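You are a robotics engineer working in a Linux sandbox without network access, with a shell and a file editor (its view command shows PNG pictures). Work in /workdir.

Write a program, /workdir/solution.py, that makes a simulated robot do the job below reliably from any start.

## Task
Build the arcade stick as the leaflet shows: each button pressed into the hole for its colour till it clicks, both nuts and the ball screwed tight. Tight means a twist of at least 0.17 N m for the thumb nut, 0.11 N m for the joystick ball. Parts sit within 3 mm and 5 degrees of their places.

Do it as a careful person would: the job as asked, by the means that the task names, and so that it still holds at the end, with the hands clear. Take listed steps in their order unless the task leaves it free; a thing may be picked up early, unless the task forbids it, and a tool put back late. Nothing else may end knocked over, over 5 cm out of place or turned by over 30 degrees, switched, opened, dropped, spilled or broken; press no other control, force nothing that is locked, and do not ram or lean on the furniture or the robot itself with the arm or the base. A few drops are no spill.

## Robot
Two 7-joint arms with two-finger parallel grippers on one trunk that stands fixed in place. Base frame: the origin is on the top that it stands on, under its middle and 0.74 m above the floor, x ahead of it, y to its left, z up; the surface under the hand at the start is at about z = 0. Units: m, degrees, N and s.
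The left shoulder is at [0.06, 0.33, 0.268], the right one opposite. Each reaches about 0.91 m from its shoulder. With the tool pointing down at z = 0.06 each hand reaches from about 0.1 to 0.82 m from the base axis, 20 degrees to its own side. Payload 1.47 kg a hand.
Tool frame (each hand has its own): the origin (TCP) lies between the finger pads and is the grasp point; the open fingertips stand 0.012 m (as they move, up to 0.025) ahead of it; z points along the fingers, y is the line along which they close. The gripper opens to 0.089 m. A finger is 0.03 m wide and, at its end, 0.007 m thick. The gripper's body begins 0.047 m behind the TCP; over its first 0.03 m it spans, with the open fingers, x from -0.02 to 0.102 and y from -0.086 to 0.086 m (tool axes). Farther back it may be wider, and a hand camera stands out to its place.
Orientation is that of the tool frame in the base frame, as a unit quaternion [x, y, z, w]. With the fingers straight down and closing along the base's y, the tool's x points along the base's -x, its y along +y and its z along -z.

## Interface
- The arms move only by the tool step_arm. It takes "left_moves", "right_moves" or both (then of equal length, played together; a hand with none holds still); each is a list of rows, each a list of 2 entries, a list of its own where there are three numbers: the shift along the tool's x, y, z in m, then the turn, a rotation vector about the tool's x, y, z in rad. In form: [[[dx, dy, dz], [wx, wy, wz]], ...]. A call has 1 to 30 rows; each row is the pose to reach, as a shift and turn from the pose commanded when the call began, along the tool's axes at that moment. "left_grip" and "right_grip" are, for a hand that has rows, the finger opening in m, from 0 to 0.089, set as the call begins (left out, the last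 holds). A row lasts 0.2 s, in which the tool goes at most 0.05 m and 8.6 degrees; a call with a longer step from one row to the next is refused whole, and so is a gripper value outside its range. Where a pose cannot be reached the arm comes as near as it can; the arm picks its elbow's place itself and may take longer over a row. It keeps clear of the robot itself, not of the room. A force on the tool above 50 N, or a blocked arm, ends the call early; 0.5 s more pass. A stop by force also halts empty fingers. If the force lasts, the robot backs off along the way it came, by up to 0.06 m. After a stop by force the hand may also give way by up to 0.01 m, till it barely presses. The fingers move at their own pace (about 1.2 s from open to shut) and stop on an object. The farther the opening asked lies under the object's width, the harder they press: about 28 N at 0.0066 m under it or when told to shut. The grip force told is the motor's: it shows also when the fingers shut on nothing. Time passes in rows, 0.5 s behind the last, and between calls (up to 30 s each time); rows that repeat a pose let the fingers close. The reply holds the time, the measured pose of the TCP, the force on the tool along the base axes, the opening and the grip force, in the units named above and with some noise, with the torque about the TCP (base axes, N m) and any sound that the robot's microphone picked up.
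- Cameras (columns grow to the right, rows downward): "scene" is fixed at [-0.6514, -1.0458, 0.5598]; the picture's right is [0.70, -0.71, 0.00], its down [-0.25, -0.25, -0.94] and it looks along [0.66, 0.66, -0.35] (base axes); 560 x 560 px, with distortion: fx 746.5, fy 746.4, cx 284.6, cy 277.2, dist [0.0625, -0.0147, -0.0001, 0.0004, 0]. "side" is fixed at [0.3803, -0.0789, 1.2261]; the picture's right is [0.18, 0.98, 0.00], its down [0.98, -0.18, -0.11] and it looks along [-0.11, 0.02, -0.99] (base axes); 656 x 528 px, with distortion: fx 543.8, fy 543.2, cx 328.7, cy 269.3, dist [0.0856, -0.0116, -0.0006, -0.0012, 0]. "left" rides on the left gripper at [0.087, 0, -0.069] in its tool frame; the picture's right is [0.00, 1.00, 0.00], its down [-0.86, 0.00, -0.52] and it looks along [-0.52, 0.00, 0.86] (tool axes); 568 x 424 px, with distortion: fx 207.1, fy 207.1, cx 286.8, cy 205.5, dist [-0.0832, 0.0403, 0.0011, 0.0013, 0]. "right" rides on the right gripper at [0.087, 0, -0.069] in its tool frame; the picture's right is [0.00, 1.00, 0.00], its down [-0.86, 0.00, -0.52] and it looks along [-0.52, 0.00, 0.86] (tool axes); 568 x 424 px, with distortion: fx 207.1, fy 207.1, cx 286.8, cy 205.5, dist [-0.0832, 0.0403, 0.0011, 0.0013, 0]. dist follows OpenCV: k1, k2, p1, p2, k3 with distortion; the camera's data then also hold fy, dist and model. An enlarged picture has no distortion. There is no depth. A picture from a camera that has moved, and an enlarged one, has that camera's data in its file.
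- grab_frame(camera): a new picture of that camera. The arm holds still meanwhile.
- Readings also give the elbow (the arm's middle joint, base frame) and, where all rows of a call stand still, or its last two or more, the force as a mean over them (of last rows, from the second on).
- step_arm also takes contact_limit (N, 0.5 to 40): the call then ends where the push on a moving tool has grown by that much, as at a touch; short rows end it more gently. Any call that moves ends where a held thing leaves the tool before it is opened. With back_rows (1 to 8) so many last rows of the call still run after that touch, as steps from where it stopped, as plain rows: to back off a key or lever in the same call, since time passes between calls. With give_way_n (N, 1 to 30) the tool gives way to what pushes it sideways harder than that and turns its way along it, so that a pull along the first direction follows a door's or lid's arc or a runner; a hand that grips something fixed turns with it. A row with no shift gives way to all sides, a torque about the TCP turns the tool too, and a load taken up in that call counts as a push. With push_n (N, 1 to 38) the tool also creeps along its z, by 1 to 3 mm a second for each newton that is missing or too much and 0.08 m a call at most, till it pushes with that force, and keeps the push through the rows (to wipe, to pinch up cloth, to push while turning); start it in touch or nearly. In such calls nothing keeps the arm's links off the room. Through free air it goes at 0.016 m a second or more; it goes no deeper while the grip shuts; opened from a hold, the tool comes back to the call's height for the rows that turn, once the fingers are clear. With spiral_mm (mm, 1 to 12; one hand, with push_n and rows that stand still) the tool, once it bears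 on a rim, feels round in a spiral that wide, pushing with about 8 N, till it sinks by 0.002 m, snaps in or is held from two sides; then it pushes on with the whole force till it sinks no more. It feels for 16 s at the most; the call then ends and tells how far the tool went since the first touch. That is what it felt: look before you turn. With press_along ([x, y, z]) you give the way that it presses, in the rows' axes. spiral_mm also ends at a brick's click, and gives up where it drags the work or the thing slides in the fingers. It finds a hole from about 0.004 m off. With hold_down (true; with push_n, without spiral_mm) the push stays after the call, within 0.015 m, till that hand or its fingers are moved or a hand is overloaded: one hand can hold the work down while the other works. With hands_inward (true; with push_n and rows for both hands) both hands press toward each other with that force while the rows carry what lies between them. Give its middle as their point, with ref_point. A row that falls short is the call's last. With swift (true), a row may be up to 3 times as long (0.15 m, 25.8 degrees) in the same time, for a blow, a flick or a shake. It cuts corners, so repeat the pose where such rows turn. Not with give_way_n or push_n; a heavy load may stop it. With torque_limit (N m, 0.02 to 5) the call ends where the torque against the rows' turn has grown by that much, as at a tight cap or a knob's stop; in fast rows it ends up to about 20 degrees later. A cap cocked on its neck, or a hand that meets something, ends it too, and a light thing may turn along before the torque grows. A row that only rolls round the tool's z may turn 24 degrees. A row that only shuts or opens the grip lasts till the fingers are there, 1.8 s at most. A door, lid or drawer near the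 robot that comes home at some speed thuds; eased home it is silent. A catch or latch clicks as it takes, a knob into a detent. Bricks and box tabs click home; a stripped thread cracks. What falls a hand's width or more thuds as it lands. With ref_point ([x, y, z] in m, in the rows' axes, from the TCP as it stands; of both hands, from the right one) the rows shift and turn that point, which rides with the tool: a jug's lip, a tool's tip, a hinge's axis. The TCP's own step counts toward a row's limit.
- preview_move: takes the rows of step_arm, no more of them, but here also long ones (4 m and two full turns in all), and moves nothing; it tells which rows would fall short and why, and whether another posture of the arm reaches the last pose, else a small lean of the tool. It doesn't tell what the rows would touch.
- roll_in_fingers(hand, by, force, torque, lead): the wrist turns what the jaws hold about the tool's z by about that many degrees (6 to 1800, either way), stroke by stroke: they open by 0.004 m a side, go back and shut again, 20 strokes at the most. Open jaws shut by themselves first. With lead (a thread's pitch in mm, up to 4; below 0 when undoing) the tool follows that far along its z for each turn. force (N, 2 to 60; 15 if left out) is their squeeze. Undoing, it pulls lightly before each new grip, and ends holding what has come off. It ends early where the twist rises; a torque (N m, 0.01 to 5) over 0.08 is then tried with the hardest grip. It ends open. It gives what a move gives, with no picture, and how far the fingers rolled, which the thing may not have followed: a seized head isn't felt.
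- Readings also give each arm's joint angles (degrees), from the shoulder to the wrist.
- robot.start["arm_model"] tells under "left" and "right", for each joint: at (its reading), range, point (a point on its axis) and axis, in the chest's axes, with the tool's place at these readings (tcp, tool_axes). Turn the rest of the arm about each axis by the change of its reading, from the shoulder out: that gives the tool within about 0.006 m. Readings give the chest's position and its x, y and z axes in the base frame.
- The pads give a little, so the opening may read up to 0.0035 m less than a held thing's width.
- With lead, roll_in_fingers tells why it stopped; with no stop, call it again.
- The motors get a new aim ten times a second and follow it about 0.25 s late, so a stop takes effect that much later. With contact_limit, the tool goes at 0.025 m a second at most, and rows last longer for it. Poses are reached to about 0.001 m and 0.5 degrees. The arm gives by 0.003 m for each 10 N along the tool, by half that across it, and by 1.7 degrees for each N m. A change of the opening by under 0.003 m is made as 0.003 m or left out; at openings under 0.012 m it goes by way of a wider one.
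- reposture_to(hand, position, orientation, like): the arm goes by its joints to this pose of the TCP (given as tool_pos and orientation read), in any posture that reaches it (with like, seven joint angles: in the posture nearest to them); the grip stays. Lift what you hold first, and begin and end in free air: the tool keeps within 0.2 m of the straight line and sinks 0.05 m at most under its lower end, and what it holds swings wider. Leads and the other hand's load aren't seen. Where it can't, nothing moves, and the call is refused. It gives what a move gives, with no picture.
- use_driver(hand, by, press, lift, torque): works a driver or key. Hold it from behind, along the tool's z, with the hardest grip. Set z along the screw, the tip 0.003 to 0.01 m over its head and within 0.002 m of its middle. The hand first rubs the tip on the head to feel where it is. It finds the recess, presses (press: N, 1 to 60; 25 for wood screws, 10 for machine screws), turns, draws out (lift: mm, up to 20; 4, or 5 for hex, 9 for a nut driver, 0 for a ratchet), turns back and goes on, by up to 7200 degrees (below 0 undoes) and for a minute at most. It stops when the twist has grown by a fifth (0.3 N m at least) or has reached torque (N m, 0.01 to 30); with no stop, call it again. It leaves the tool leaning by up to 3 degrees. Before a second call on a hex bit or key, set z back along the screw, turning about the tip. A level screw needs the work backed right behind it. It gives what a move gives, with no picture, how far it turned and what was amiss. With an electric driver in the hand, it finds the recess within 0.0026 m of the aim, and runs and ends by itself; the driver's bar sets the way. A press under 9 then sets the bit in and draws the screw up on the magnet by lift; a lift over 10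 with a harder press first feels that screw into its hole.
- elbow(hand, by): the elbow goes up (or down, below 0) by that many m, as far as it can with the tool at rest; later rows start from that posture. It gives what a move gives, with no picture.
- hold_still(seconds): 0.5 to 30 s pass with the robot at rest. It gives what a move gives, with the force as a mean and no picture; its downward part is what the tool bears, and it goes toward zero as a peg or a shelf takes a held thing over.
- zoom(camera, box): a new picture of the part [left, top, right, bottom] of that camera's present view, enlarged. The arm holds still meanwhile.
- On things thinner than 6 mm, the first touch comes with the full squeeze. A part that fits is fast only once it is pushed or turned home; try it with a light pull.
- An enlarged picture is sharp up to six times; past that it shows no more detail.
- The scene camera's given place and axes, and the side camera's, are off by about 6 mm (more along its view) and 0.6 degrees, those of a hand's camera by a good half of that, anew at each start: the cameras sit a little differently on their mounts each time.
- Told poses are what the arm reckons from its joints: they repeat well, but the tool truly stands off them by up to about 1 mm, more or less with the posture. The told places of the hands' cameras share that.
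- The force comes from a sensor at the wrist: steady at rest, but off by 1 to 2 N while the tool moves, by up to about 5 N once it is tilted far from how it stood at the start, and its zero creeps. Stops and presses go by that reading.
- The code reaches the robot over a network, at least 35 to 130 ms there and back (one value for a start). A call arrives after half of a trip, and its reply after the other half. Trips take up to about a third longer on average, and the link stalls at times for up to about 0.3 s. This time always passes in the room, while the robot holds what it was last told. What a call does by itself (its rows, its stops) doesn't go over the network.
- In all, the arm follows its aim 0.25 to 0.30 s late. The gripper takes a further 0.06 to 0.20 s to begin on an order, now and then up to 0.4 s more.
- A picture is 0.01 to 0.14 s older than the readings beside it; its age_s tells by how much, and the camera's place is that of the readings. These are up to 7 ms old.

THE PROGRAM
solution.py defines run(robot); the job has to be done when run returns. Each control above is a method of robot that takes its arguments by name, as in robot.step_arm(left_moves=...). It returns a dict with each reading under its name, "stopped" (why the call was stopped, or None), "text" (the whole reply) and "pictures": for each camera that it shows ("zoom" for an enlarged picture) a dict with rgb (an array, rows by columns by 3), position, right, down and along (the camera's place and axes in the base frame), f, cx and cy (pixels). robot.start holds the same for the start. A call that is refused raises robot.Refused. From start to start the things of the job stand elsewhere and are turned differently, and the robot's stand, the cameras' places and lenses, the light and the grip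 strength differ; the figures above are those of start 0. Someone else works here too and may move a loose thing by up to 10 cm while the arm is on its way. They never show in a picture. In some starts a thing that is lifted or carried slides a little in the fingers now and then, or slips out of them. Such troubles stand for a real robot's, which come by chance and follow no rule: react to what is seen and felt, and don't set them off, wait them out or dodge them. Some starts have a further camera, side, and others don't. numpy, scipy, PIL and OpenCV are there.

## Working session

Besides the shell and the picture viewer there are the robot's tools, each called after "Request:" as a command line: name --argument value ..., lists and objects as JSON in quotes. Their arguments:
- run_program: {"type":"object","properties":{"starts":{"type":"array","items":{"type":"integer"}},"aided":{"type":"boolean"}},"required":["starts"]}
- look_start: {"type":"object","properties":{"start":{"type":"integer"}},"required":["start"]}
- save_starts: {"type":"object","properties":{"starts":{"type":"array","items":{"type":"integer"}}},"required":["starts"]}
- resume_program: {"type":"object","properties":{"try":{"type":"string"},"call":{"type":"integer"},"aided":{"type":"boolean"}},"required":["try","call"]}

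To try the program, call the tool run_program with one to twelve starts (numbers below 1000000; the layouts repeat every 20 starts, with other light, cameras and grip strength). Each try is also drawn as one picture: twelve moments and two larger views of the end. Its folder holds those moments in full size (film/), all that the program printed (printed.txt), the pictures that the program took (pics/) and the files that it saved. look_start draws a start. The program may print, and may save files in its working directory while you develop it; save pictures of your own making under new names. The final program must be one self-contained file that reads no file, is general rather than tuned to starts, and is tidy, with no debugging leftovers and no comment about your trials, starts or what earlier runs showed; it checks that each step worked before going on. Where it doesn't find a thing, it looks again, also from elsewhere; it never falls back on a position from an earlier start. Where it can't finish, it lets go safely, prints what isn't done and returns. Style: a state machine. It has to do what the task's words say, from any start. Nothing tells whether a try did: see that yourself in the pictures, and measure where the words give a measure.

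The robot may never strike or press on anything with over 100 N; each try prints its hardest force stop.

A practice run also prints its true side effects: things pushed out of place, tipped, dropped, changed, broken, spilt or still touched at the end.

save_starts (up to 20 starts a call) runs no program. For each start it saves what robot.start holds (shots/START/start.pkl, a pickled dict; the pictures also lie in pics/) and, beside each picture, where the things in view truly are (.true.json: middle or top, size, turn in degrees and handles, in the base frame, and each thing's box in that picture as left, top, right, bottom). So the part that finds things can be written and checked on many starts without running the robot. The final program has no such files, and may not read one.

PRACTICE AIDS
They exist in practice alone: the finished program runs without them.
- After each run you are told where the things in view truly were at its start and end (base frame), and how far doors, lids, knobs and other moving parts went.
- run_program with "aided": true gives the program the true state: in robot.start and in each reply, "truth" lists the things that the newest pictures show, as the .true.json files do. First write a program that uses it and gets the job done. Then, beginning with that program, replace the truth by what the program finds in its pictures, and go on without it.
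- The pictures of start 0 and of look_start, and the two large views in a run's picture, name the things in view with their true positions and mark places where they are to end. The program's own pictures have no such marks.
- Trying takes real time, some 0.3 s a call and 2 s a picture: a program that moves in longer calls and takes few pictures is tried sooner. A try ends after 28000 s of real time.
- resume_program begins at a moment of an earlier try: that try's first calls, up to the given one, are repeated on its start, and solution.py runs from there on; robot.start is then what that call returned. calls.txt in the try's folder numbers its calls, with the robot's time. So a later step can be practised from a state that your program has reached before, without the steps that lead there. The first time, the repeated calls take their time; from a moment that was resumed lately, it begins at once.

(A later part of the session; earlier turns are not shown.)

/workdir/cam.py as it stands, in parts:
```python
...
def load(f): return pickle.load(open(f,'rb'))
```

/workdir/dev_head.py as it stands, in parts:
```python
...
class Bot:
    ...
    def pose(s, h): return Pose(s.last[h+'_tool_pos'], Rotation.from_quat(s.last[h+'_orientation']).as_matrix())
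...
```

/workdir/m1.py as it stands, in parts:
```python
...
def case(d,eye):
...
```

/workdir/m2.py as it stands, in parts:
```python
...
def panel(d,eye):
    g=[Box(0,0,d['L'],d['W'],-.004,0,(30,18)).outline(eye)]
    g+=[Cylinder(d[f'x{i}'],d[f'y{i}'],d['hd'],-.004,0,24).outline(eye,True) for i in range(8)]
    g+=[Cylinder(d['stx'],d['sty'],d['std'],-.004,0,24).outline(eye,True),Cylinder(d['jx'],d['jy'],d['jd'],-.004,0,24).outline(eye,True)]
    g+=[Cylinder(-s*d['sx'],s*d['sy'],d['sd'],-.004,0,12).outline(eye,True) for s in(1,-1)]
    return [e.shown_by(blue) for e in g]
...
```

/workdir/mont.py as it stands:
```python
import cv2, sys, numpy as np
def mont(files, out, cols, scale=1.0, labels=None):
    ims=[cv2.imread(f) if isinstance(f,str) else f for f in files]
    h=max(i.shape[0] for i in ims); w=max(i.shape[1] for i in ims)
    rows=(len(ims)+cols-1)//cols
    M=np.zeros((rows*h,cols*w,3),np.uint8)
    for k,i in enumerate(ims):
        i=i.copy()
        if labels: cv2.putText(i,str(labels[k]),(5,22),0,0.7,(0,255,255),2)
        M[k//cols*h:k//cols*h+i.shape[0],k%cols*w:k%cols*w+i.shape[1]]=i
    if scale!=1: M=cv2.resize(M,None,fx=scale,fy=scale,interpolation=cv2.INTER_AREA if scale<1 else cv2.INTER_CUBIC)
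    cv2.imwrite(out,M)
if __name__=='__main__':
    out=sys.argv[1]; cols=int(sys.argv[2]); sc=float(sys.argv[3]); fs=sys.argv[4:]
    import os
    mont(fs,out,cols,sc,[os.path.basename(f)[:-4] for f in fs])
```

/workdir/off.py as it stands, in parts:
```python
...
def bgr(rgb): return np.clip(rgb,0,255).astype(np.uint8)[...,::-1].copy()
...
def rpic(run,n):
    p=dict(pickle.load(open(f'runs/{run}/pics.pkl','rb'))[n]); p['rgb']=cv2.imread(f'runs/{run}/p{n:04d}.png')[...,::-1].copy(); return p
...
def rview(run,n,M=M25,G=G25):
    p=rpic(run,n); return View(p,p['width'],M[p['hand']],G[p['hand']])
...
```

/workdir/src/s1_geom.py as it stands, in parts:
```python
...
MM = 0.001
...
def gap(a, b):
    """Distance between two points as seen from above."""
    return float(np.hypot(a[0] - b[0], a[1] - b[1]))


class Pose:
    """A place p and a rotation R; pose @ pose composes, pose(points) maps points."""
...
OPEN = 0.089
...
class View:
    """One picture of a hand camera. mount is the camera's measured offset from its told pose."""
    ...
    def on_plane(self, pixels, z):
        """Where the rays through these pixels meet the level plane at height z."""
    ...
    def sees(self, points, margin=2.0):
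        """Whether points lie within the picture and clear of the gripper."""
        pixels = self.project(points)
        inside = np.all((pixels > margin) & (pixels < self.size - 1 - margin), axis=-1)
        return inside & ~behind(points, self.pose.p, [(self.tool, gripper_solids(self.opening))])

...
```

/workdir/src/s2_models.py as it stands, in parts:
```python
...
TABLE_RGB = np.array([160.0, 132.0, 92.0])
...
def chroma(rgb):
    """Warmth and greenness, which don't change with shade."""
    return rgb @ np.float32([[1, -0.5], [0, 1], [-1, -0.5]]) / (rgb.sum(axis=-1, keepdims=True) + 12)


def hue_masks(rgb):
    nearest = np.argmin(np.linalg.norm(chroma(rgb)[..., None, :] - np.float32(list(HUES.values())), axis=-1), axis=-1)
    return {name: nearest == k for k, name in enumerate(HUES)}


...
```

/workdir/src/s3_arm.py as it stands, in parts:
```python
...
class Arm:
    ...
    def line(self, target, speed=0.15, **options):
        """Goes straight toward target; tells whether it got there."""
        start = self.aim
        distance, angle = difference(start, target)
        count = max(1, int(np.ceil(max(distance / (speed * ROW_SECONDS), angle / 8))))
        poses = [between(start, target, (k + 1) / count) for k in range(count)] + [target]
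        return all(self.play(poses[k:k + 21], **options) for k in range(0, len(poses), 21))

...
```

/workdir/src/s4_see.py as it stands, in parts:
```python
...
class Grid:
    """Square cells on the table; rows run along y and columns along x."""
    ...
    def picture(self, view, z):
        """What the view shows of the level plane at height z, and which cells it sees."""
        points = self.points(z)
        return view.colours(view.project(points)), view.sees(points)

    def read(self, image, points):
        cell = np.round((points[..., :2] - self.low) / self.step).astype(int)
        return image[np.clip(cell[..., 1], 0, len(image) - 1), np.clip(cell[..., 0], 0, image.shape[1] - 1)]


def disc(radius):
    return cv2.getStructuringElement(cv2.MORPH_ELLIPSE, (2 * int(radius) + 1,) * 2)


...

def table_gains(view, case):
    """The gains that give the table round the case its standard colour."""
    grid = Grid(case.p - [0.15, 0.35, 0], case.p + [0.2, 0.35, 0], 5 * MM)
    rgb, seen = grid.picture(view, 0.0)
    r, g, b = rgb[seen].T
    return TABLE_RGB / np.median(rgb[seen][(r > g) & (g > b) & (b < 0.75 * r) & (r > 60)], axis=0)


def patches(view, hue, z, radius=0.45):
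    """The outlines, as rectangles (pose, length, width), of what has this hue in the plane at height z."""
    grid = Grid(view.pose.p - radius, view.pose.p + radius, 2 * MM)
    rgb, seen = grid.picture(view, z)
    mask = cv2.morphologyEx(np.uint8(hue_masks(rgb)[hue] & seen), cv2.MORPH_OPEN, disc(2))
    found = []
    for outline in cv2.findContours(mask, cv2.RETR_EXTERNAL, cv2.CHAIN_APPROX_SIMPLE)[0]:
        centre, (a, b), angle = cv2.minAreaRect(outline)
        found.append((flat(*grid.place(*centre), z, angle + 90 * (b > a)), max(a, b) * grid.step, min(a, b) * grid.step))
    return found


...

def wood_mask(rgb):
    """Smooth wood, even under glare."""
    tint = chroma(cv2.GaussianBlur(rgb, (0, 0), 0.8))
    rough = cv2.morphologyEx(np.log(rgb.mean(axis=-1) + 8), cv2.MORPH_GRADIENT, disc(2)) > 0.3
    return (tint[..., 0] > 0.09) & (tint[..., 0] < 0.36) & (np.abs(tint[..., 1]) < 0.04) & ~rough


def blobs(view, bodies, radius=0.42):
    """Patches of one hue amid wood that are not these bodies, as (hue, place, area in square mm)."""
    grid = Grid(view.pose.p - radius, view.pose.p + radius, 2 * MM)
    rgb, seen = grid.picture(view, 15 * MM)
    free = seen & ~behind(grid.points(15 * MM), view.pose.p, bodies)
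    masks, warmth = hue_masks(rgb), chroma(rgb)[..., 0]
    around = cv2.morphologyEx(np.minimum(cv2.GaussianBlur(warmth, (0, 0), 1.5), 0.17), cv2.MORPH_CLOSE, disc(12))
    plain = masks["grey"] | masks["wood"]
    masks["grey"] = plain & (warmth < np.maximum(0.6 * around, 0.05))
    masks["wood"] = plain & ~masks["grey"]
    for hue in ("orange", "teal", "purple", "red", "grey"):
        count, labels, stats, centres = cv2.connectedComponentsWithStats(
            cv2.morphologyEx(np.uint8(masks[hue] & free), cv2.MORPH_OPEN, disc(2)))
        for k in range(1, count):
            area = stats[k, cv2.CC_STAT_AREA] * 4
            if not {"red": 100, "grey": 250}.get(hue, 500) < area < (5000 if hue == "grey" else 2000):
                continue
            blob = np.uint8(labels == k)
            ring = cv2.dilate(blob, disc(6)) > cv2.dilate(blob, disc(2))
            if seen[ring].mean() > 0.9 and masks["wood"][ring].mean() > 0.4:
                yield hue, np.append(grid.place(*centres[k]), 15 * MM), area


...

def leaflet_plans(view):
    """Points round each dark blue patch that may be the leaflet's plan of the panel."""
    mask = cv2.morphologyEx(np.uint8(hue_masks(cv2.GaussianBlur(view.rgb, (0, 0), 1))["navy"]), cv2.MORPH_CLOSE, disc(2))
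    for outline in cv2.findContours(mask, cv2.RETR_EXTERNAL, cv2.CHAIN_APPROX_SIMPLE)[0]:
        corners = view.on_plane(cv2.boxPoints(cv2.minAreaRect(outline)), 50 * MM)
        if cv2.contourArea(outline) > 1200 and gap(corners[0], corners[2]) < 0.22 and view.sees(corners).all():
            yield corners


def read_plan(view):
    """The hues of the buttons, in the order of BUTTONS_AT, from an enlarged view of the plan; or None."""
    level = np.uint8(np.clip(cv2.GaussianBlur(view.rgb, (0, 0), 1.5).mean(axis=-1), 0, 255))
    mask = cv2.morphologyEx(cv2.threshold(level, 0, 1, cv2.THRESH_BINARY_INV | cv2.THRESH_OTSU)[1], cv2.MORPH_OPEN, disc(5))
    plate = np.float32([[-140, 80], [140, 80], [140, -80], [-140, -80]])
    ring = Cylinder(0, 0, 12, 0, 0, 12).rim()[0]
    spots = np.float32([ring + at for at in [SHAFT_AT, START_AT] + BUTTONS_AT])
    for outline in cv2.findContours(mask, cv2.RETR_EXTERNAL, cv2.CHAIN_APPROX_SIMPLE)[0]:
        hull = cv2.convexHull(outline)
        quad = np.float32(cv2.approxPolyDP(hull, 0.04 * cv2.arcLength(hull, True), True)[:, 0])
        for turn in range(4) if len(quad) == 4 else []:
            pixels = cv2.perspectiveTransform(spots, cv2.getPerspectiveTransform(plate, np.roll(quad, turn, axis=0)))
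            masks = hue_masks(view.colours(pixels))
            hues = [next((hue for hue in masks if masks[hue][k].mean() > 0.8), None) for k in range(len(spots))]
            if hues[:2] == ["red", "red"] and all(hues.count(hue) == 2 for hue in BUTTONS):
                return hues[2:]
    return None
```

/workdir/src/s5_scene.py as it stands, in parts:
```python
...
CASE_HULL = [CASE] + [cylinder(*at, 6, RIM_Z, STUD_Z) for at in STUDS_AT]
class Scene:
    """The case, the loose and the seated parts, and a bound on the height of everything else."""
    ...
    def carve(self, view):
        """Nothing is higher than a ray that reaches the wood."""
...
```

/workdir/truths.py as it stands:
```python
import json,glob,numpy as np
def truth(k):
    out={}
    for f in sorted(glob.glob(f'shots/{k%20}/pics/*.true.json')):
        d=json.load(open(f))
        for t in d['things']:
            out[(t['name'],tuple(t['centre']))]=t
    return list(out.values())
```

```bash
cd /workdir; cut -c1-170 runs/022_start51/log.txt | head -13; grep -B1 "plan\|None" runs/022_start42/log.txt | grep -v '^--' | paste - - | cut -c1-120 | head -50; grep -B1 "plan" runs/022_start49/log.txt | cut -c1-100
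cat >> off.py <<'E'
def cal(run):
    c,p=pickle.load(open(f'runs/{run}/cal.pkl','rb')); return {h:c[h][0] for h in c},{h:c[h][1] for h in c},Pose(*p)
def cview(run,n): return rview(run,n,*cal(run)[:2])
E
cat > t1.py <<'E'
exec(open('off.py').read())
import re
ims=[];lab=[]
for run in ('022_start42','022_start49'):
    L=open(f'runs/{run}/log.txt').read().split('\n')
    for i,l in enumerate(L):
        if 'plan' in l or (run[-1]=='2' and 'blob' in l and 'None' in l and 'grey' in l):
            n=int(L[i-1].split()[0][1:]); ims.append(bgr(cview(run,n).rgb)); lab.append(f'{run[-2:]} {n}')
mont(ims,'my/a.png',6,.45,lab)
E
python3 t1.py
```

```text
#1 1s step r  p 68.2,-709.7,330.0 q -87,-19,-2,120,-0,80,92 F 0.0,-0.1,0.1 T 0.02,0.00,0.00 w 88.9/0 
#2 3s step l  p 296.7,32.3,330.1 q 47,-19,4,120,1,80,-130 F 0.2,-0.1,0.3 T 0.00,0.03,-0.01 w 88.9/0 
#3 6s repo r  p 220.6,-673.9,330.2 q -66,-19,1,119,0,80,-0 F 0.1,0.0,0.1 T 0.00,0.01,-0.01 w 88.9/0 
#4 9s repo l  p 212.4,3.9,330.1 q 64,-41,1,143,1,56,-1 F 0.3,0.2,0.1 T -0.03,0.01,-0.04 w 88.9/0 
#5 9s grab_frame left
#6 13s repo l  p 251.8,-195.5,239.7 q 68,17,2,93,-0,70,0 F -0.1,-0.2,0.4 T 0.02,-0.01,-0.01 w 88.9/0 
#7 13s grab_frame left
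#8 16s repo l  p 252.3,-194.5,239.6 q 73,17,-4,94,1,70,119 F -0.1,-0.2,0.1 T 0.02,-0.01,-0.01 w 88.9/0 
#9 16s grab_frame left
#10 18s repo l  p 252.3,-194.1,149.6 q 68,21,2,102,-1,56,60 F -0.2,0.0,0.5 T 0.00,-0.03,-0.01 w 88.9/0 
#11 18s grab_frame left
#12 reposture_to left REFUSED it found no way there; nothing moved
Traceback (most recent call last):
#30 30s zoom left	>> blob grey [ -27.96 -325.25   15.  ] 628 None
#35 36s zoom left	>> blob orange [ -72.99 -240.12   15.  ] 1488 None
#36 36s zoom left	>> blob red [693.15 362.1   15.  ] 240 None
#37 36s zoom left	>> blob grey [ -34.72 -326.57   15.  ] 676 None
#38 36s zoom left	>> blob grey [729.45 172.4   15.  ] 2488 None
#39 36s zoom left	>> blob grey [657.4  203.79  15.  ] 880 None
#40 36s zoom left	>> blob grey [624.19 211.17  15.  ] 400 None
#41 36s zoom left	>> blob grey [646.19 268.25  15.  ] 1632 None
#42 36s zoom left	>> blob grey [610.57 366.34  15.  ] 3528 None
#45 40s zoom left	>> blob red [672.09 341.11  15.  ] 196 None
#46 40s zoom left	>> blob grey [  68.44 -258.54   15.  ] 536 None
#47 40s zoom left	>> blob grey [ 385.7 -131.    15. ] 304 None
#48 40s zoom left	>> blob grey [652.34  31.11  15.  ] 1912 None
#49 40s zoom left	>> blob grey [619.9   86.89  15.  ] 4488 None
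#50 40s zoom left	>> blob grey [605.8  213.33  15.  ] 812 None
#51 40s zoom left	>> blob grey [743.25 238.98  15.  ] 428 None
#52 40s zoom left	>> blob grey [716.89 267.76  15.  ] 424 None
#53 40s zoom left	>> blob grey [753.19 278.23  15.  ] 396 None
#54 40s zoom left	>> blob grey [741.46 315.91  15.  ] 1228 None
#55 40s zoom left	>> blob grey [614.62 361.12  15.  ] 3240 None
#56 40s zoom left	>> blob grey [717.22 402.1   15.  ] 628 None
#57 40s zoom left	>> blob grey [741.46 456.51  15.  ] 1484 None
#60 46s zoom left	>> blob red [662.18 304.79  15.  ] 152 None
#61 46s zoom left	>> blob red [625.33 350.1   15.  ] 108 None
#62 46s zoom left	>> blob grey [702.99 -45.3   15.  ] 4160 None
#63 46s zoom left	>> blob grey [645.51   8.    15.  ] 1528 None
#64 46s zoom left	>> blob grey [613.58  64.92  15.  ] 4376 None
#65 46s zoom left	>> blob grey [702.43  87.14  15.  ] 4080 None
#66 46s zoom left	>> blob grey [729.91 187.38  15.  ] 1028 None
#67 46s zoom left	>> blob grey [602.38 215.42  15.  ] 1804 None
#68 46s zoom left	>> blob grey [701.1  209.35  15.  ] 488 None
#69 46s zoom left	>> blob grey [725.15 250.3   15.  ] 1752 None
#70 46s zoom left	>> blob grey [716.51 362.87  15.  ] 2548 None
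#71 46s zoom left	>> blob grey [608.66 340.52  15.  ] 1976 None
#74 52s zoom left	>> blob red [667.71 271.55  15.  ] 152 None
#75 52s zoom left	>> blob red [626.71 336.55  15.  ] 112 None
#76 52s zoom left	>> blob grey [606.02  99.97  15.  ] 804 None
#77 52s zoom left	>> blob grey [744.51 119.31  15.  ] 928 None
#78 52s zoom left	>> blob grey [731.28 179.97  15.  ] 2704 None
#79 52s zoom left	>> blob grey [600.02 179.47  15.  ] 616 None
#80 52s zoom left	>> blob grey [650.9  234.76  15.  ] 304 None
#81 52s zoom left	>> blob grey [728.01 308.55  15.  ] 3428 None
#82 52s zoom left	>> blob grey [603.53 299.52  15.  ] 428 None
#83 52s zoom left	>> blob grey [604.37 341.37  15.  ] 1652 None
#86 56s zoom left	>> blob orange [-63.43 724.98  15.  ] 684 None
#87 56s zoom left	>> blob red [686.56 243.95  15.  ] 188 None
#88 56s zoom left	>> blob red [634.96 322.38  15.  ] 176 None
#89 56s zoom left	>> blob grey [639.86 238.65  15.  ] 384 None
#90 56s zoom left	>> blob grey [603.26 326.76  15.  ] 2888 None
#93 60s zoom left	>> blob orange [-77.96 799.42  15.  ] 660 None
```

View /workdir/my/a.png

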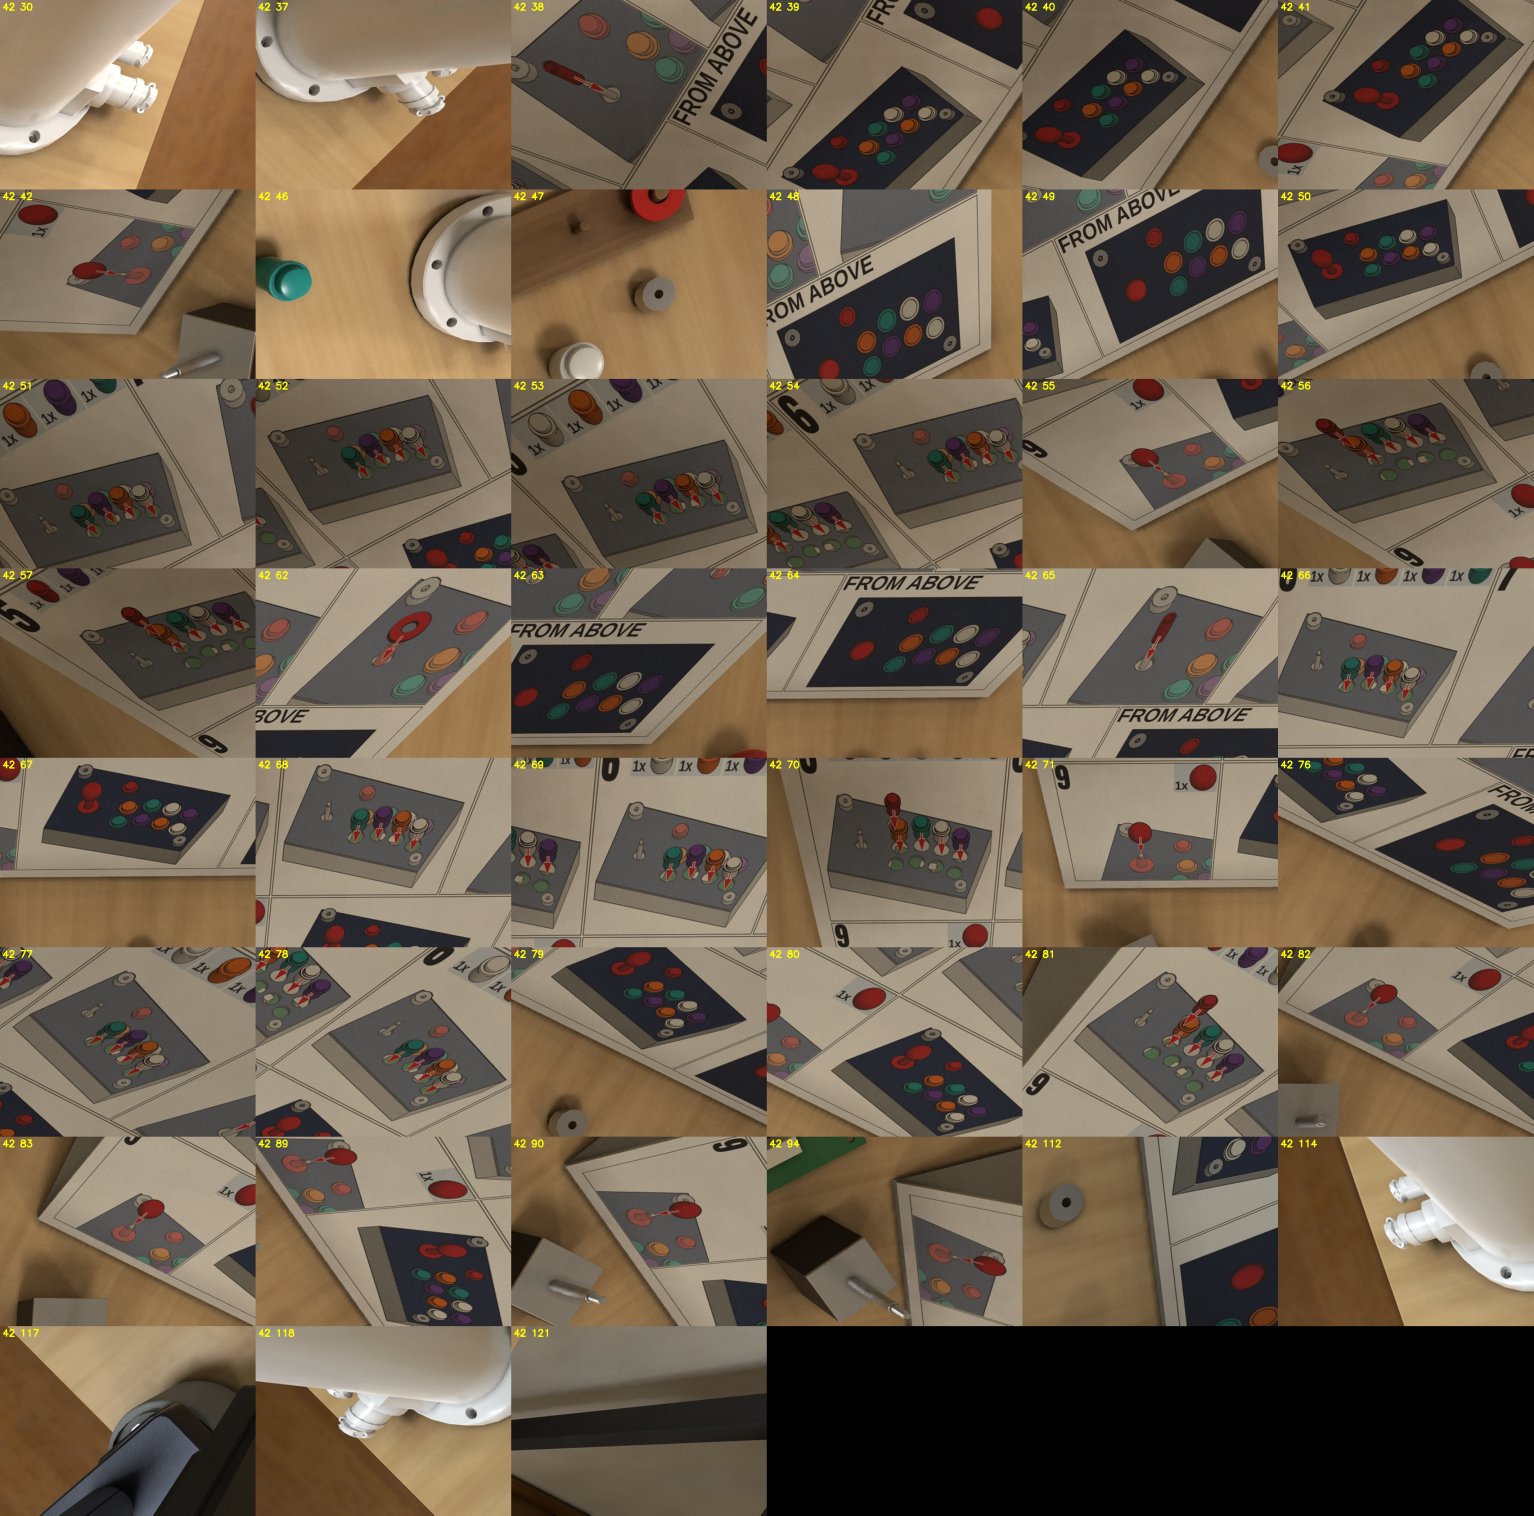

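```bash
cd /workdir; cat >> off.py <<'E'
def wides(run):
    L=open(f'runs/{run}/log.txt').read().split('\n'); P=pickle.load(open(f'runs/{run}/pics.pkl','rb'))
    ns=[int(l.split()[0][1:]) for l in L if 'grab_frame' in l]
    return {n:cview(run,n) for n in ns if P[n]['position'][2]>.4}
E
cat > t1.py <<'E'
exec(open('off.py').read())
ims=[]
for run in sorted(os.listdir('runs')):
    if not run.startswith('022') or run.endswith('51'): continue
    V=list(wides(run).values()); case=cal(run)[2]
    v=min(V[1:],key=lambda v:gap(v.pose.p,case.p+[.25,0,0]))
    H=np.zeros((300,400))
    for u in V[1:]:
        rgb=cv2.GaussianBlur(u.rgb,(0,0),1); c=chroma(rgb); m=np.abs(c[...,1])<.04
        H+=np.histogram2d(rgb.mean(-1)[m],c[...,0][m],(300,400),((0,300),(-.05,.35)))[0]
    h=cv2.applyColorMap(np.uint8(np.clip(np.log(H+1)/7,0,1)*255),cv2.COLORMAP_JET)
    for x in (0,.1,.2,.3): cv2.line(h,(int((x+.05)*1000),0),(int((x+.05)*1000),300),(255,255,255))
    for y in (100,200): cv2.line(h,(0,y),(400,y),(255,255,255))
    c=chroma(cv2.GaussianBlur(v.rgb,(0,0),1))
    ims+=[bgr(v.rgb),cv2.applyColorMap(np.uint8(np.clip(c[...,0]/.3,0,1)*255),cv2.COLORMAP_JET),cv2.resize(h,(568,424))]
    print(run,cal(run)[1])
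mont(ims,'my/a.png',3,.75)
E
python3 t1.py
```

```text
022_start42 {'left': array([1.01746912, 1.15747829, 1.26040043]), 'right': array([1.03972585, 1.09543568, 1.19454764])}
022_start47 {'left': array([0.84664396, 0.86281118, 0.87740638]), 'right': array([0.88142414, 0.85799162, 0.82194817])}
022_start49 {'left': array([1.05283451, 1.09090909, 1.13633677]), 'right': array([1.13099183, 1.20008523, 1.27722343])}
022_start53 {'left': array([0.93983755, 1.00907788, 1.05392812]), 'right': array([0.9186869 , 0.93146078, 0.88504338])}
022_start57 {'left': array([1.08629566, 1.11447052, 1.17185061]), 'right': array([0.8951049 , 0.95939357, 0.96020874])}
```

View /workdir/my/a.png

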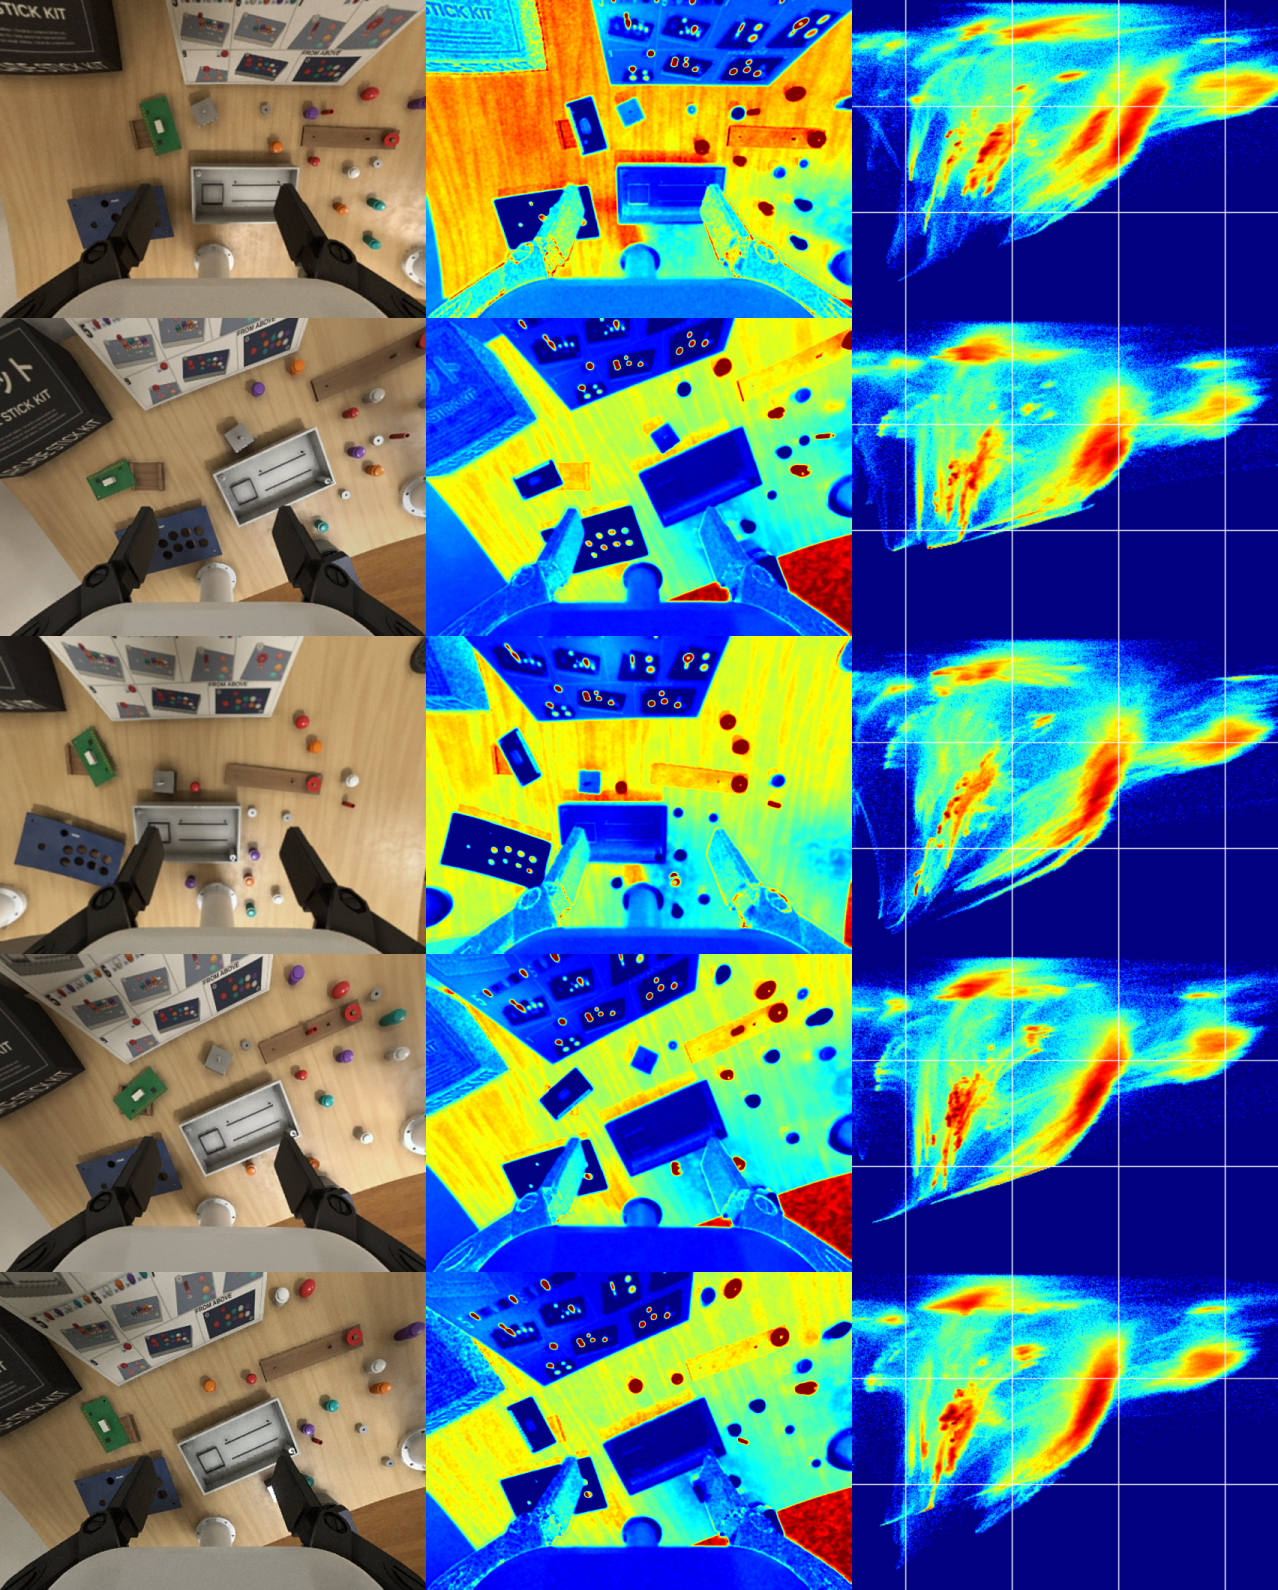

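```bash
cd /workdir; python3 - <<'E'
s=open('src/s4_see.py').read()
old=s[s.index('def table_gains'):s.index('def patches')]
new='''def table_gains(views, case):
    """The gains that give the table round the case its standard colour."""
    grid = Grid(case.p - [0.15, 0.35, 0], case.p + [0.25, 0.35, 0], 5 * MM)
    rgb = np.concatenate([rgb[seen] for rgb, seen in (grid.picture(view, 0.0) for view in views)])
    r, g, b = rgb.T
    wood = rgb[(r > g) & (g > b) & (b < 0.75 * r) & (r > 60)]
    shares = np.median(wood / wood.mean(axis=1, keepdims=True), axis=0)
    return TABLE_RGB / (shares * np.median(wood))


'''
s=s.replace(old,new)
old=s[s.index('def wood_mask'):s.index('def blobs')]
new='''def woodiness(rgb):
    """Above zero for wood and below it for paper, metal and plastic; glare cools both."""
    return chroma(rgb)[..., 0] - 0.2 + 0.00065 * rgb.mean(axis=-1)


def wood_mask(rgb):
    rough = cv2.morphologyEx(np.log(rgb.mean(axis=-1) + 8), cv2.MORPH_GRADIENT, disc(2)) > 0.3
    rgb = cv2.GaussianBlur(rgb, (0, 0), 0.8)
    return (woodiness(rgb) > 0.01) & np.all(np.abs(chroma(rgb)) < [0.36, 0.04], axis=-1) & ~rough


'''
s=s.replace(old,new)
old=s[s.index('    masks, warmth = hue_masks'):s.index('    for hue in ("orange", "teal", "purple", "red", "grey"):')]
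new='''    masks = hue_masks(rgb)
    plain = masks["grey"] | masks["wood"]
    masks["wood"] = plain & (woodiness(rgb) > 0)
    masks["grey"] = plain & ~masks["wood"]
'''
s=s.replace(old,new)
old=s[s.index('def leaflet_plans'):s.index('def read_plan')]
new='''def leaflet_plans(view):
    """The corners of each dark patch with teal in it that may be the leaflet's plan of the panel."""
    level = view.rgb.mean(axis=-1)
    dark_print = (level < 0.5 * cv2.morphologyEx(level, cv2.MORPH_CLOSE, np.ones((71, 71)))) & (woodiness(view.rgb) < 0)
    teal = hue_masks(view.rgb)["teal"]
    mask = cv2.morphologyEx(np.uint8(dark_print | teal), cv2.MORPH_OPEN, disc(1))
    for outline in cv2.findContours(mask, cv2.RETR_EXTERNAL, cv2.CHAIN_APPROX_SIMPLE)[0]:
        x, y, width, height = cv2.boundingRect(outline)
        corners = view.on_plane(cv2.boxPoints(cv2.minAreaRect(outline)), 50 * MM)
        if (cv2.contourArea(outline) > 1000 and teal[y:y + height, x:x + width].sum() > 10
                and gap(corners[0], corners[2]) < 0.25 and view.sees(corners).all()):
            yield corners


'''
s=s.replace(old,new)
open('src/s4_see.py','w').write(s)
E
cat >> off.py <<'E'
def recal(run):
    M,G,case=cal(run); L=open(f'runs/{run}/log.txt').read().split('\n'); P=pickle.load(open(f'runs/{run}/pics.pkl','rb'))
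    ns=[int(l.split()[0][1:]) for l in L if 'grab_frame' in l]
    G={h:table_gains([View(rpic(run,n),OPEN,M[h]) for n in ns if P[n]['hand']==h and P[n]['position'][2]<.4][:5],case) for h in M}
    return M,G,case,{n:rview(run,n,M,G) for n in ns if P[n]['position'][2]>.4}
E
cat > t1.py <<'E'
exec(open('off.py').read())
exec(open('src/s5_scene.py').read())
ims=[]
for run in sorted(os.listdir('runs')):
    if not run.startswith('022') or run.endswith('51'): continue
    M,G,case,W=recal(run); V=list(W.values())[1:]; T=truth(int(run[-2:])); print(run,G)
    sc=Scene([np.array([.06,.33,0]),np.array([.06,-.33,0])]); sc.case=case
    hit=[0]*len(T); false=[]; plans=0
    for v in V:
        sc.carve(v); plans+=len(list(leaflet_plans(v)))
        for hue,p,area in blobs(v,sc.robot+[(case,CASE_HULL)]):
            if p[0]<-.08 or min(gap(p,b) for b in ((.06,.33),(.06,-.33)))>.72: continue
            j=min(range(len(T)),key=lambda j:gap(T[j]['centre'],p))
            if gap(T[j]['centre'],p)<.025: hit[j]+=1
            else: false.append((hue,*np.int32(p[:2]*1e3).tolist()))
    print(plans,hit,len(false),[f for f in false if f[0]!='red'])
    im=cv2.applyColorMap(np.uint8(np.clip(sc.heights/.2,0,1)**.7*255),cv2.COLORMAP_JET); im[~sc.table&(sc.heights==0)]=(128,128,128)
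    ims.append(cv2.resize(im.transpose(1,0,2)[::-1,::-1].copy(),None,fx=1.3,fy=1.3))
mont(ims,'my/a.png',2)
E
python3 t1.py
```

```text
022_start42 {'left': array([1.10041051, 1.29234395, 1.45205105]), 'right': array([1.2210957 , 1.2845503 , 1.40540062])}
9 [0, 6, 0, 8, 7, 7, 9, 7, 7, 6, 8, 5, 5, 9, 8, 8] 26 [('grey', -26, -324), ('grey', 585, 91), ('grey', -10, 54), ('grey', 585, 249), ('grey', -33, -325), ('grey', 70, -258), ('grey', 192, 471), ('grey', 265, 394), ('grey', 579, 363), ('orange', -75, 366), ('grey', -13, -52), ('grey', 581, 132), ('grey', 12, 46), ('grey', -24, 326), ('grey', 718, -327), ('grey', 43, 41), ('grey', -20, 50), ('grey', -33, 331)]
022_start47 {'left': array([0.86638115, 0.88890798, 0.89744301]), 'right': array([0.93369792, 0.92755572, 0.92009308])}
7 [0, 9, 0, 6, 4, 6, 5, 8, 4, 2, 8, 2, 7, 6, 5, 6] 20 [('grey', -27, -327), ('grey', -32, -111), ('grey', -1, -45), ('grey', -14, 53), ('grey', -37, -331), ('grey', 23, -97), ('grey', -16, -49), ('grey', 575, -42), ('grey', 21, -43), ('grey', 7, 48), ('grey', -25, 323), ('grey', 87, 264), ('grey', -31, 324), ('grey', 75, 258), ('grey', 271, 252), ('grey', 220, 260)]
022_start49 {'left': array([1.06540341, 1.10240553, 1.15009948]), 'right': array([1.26012625, 1.35334324, 1.47538951])}
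8 [0, 9, 0, 5, 4, 2, 2, 2, 4, 4, 4, 2, 6, 4, 4, 7] 20 [('grey', -26, -327), ('grey', 0, -46), ('grey', -33, -330), ('grey', 100, -268), ('grey', -22, -49), ('grey', 146, -29), ('grey', 181, -92), ('grey', 274, -101), ('grey', 0, 45), ('grey', -25, 324), ('orange', -74, 229), ('grey', 82, 260), ('grey', 171, -417), ('grey', 136, -1003), ('orange', 331, -960)]
022_start53 {'left': array([0.96862716, 1.0441909 , 1.07284859]), 'right': array([0.99450364, 1.01471502, 0.96737613])}
9 [0, 8, 0, 7, 7, 4, 8, 2, 5, 4, 6, 2, 5, 5, 6, 8] 29 [('grey', -25, -327), ('grey', -21, -127), ('grey', -33, -81), ('grey', -2, -45), ('grey', -14, 52), ('grey', -33, -330), ('grey', -21, -49), ('grey', 243, 298), ('grey', 243, 363), ('grey', 463, 348), ('grey', 580, 111), ('grey', -12, -53), ('grey', 8, 46), ('grey', -24, 326), ('grey', 36, 45), ('grey', -23, 50), ('grey', -33, 330), ('grey', 248, 388), ('grey', 268, -687), ('grey', 301, -677), ('grey', 332, -663), ('grey', 343, -611), ('grey', 270, 5)]
022_start57 {'left': array([1.13724309, 1.16300373, 1.21977133]), 'right': array([0.98540457, 1.05489926, 1.07245558])}
10 [0, 3, 0, 5, 7, 3, 6, 8, 5, 5, 1, 2, 7, 6, 7, 8] 33 [('grey', -24, -325), ('grey', 2, -45), ('grey', 51, -10), ('grey', -11, 53), ('grey', 133, -330), ('grey', -32, -328), ('grey', -11, -49), ('grey', 241, 297), ('grey', 318, 298), ('grey', 247, 299), ('grey', 339, 294), ('grey', 243, 358), ('orange', 408, 848), ('grey', -10, -53), ('grey', 15, 46), ('grey', -25, 323), ('grey', -32, 326), ('grey', 249, 385), ('grey', 69, 257), ('orange', 610, -686), ('grey', 305, -693), ('grey', 273, -696), ('grey', 333, -673), ('grey', 290, -637), ('grey', 339, -636), ('grey', 352, -584), ('grey', 302, 4)]
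```

View /workdir/my/a.png

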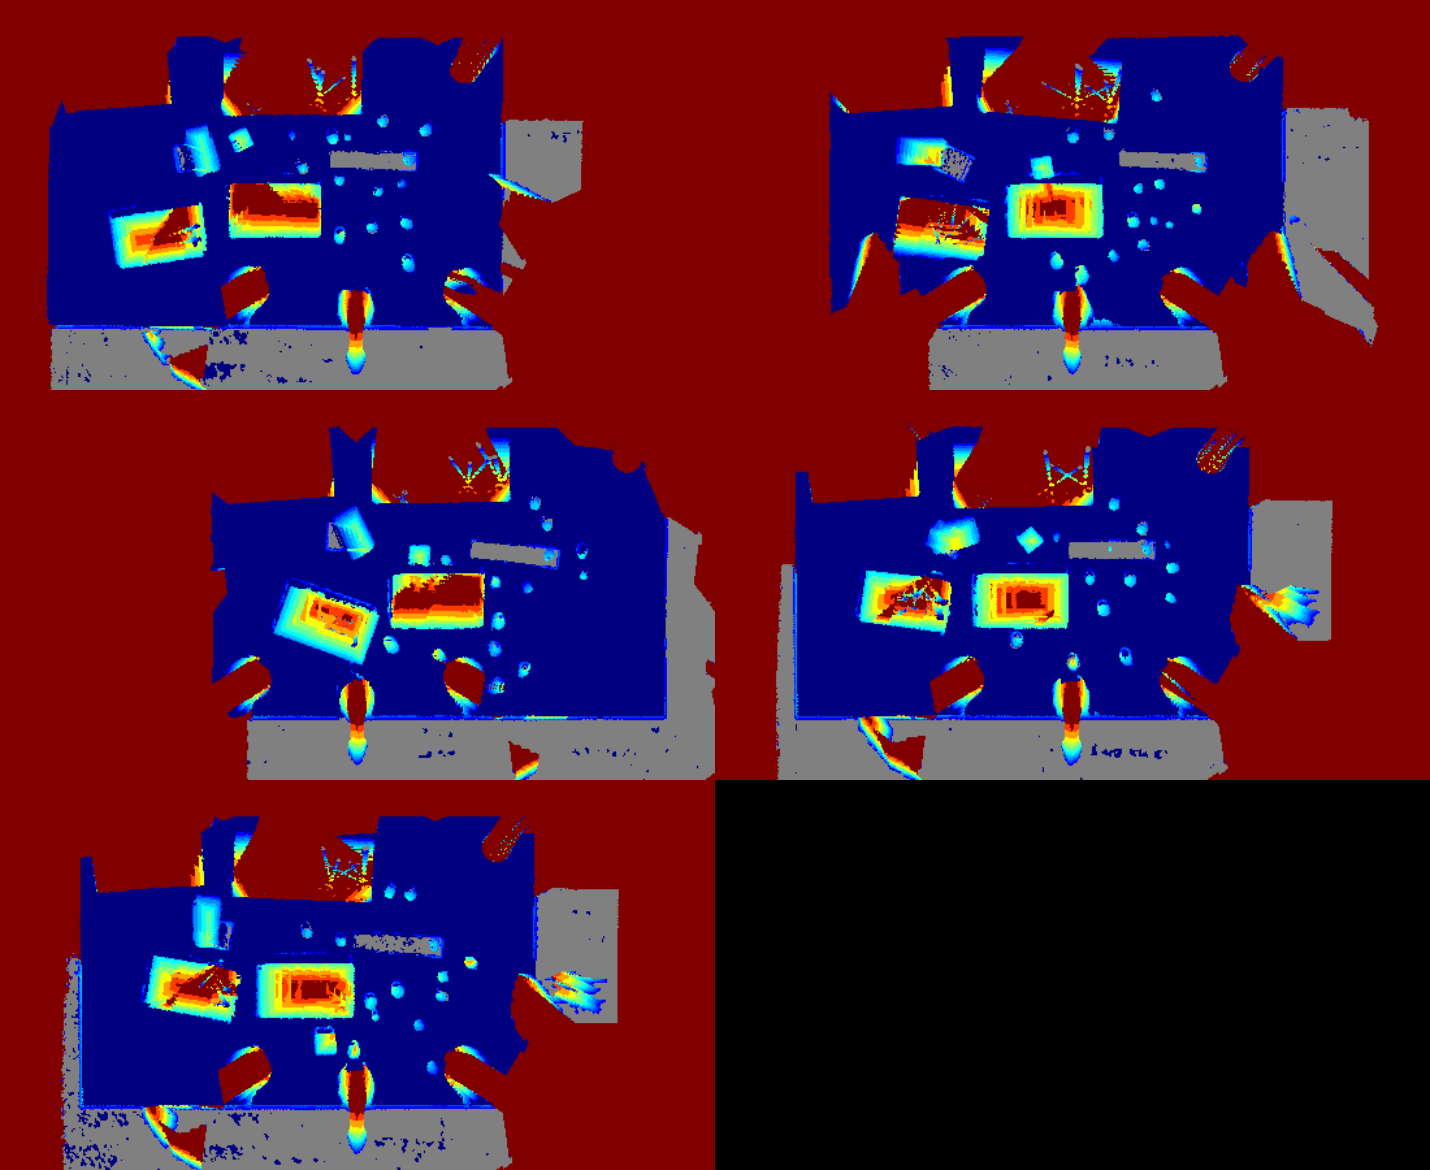

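```bash
cd /workdir
python3 - <<'E'
import pickle
s=pickle.load(open('/workdir/shots/5/start.pkl','rb')); print(s['arm_model']['left']['range'], s.keys())
import numpy as np
print([np.round(pickle.load(open(f'/workdir/shots/{k}/start.pkl','rb'))['chest position'],3).tolist() for k in (0,3,7,12,18)])
E
sed -n 1,5p runs/019_start25/log.txt | cut -c1-200; grep -h "preview" runs/01*/log.txt | cut -c1-420 | sort -t' ' -k4 -u | head -6; grep -h "w .*/2[0-9]" runs/013_start25/log.txt | grep grip | cut -c1-160
```

```text
[[-175.0, 175.0], [-116.0, 118.0], [-175.0, 175.0], [-3.0, 181.0], [-175.0, 175.0], [-95.0, 178.0], [-175.0, 175.0]] dict_keys(['stopped', 'text', 't', 'left_tool_pos', 'left_orientation', 'left_ft_force', 'left_torque', 'left_width', 'left_finger_force', 'left_joint angles', 'left_elbow', 'right_tool_pos', 'right_orientation', 'right_ft_force', 'right_torque', 'right_width', 'right_finger_force', 'right_joint angles', 'right_elbow', 'chest position', 'chest axes', 'pictures', 'arm_model'])
[[-0.0, 0.0, 0.268], [-0.0, -0.0, 0.268], [-0.0, -0.0, 0.268], [-0.0, -0.0, 0.268], [0.0, 0.0, 0.268]]
#273 337s step l {'left_grip': 0.034} p 311.1,22.3,80.9 q 36,1,15,142,-2,37,-139 F 0.2,-0.2,-0.1 T 0.04,0.03,0.00 w 33.9/0 
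#274 337s zoom left
>> nut [311.4   22.06  55.53] yaw -11.02 tilt 0.92 1.0
#275 342s step l  p 311.9,21.7,82.7 q 37,1,14,143,-0,36,1 F 0.2,-0.3,-0.3 T 0.05,0.03,-0.01 w 33.9/0 
#276 405s roll l {'by': 1800, 'torque': 0.25, 'lead': 1} p 310.6,22.5,79.6 q 26,1,25,143,-1,36,-150 F 0.2,-0.2,-0.2 T 0.04,0.05,-0.01 w 35.1/0 fingers rolled: 1050.0 strokes: 7
#269 preview_move right every row is in reach
#264 preview_move left left hand would fall short: row 1 (row 1: the arm would meet the other arm; short by 0.013 m and 6.0 degrees; no clear posture reaches the last pose from here; it does with the tool turned by [-13.0, 7.0, 0.0] degrees about the base axes)
#260 preview_move left left hand would fall short: row 1 (row 1: the arm would meet the other arm; short by 0.014 m and 4.0 degrees; no clear posture reaches the last pose from here; it does with the tool turned by [7.0, 13.0, 0.0] degrees about the base axes)
#254 preview_move left left hand would fall short: row 1 (row 1: the arm would meet the other arm; short by 0.015 m and 2.0 degrees; no clear posture reaches the last pose from here; it does with the tool turned by [-15.0, -3.0, 0.0] degrees about the base axes)
#266 preview_move left left hand would fall short: row 1 (row 1: the arm would meet the other arm; short by 0.015 m and 4.0 degrees; no clear posture reaches the last pose from here; it does with the tool turned by [-13.0, -8.0, 0.0] degrees about the base axes)
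#262 preview_move left left hand would fall short: row 1 (row 1: the arm would meet the other arm; short by 0.015 m and 6.0 degrees; no clear posture reaches the last pose from here; it does with the tool turned by [-3.0, 15.0, 0.0] degrees about the base axes)
#89 130s step r {'right_grip': 0.0} p 221.0,186.7,45.2 q 53,34,5,109,54,56,-133 F -1.0,-1.5,3.0 Tz 0.05 w 53.6/27 
#112 161s step l {'left_grip': 0.0} p 485.1,-0.5,27.3 q 37,30,1,112,-0,38,0 F 0.1,-0.1,0.2 Tz 0.00 w 23.2/28 
```

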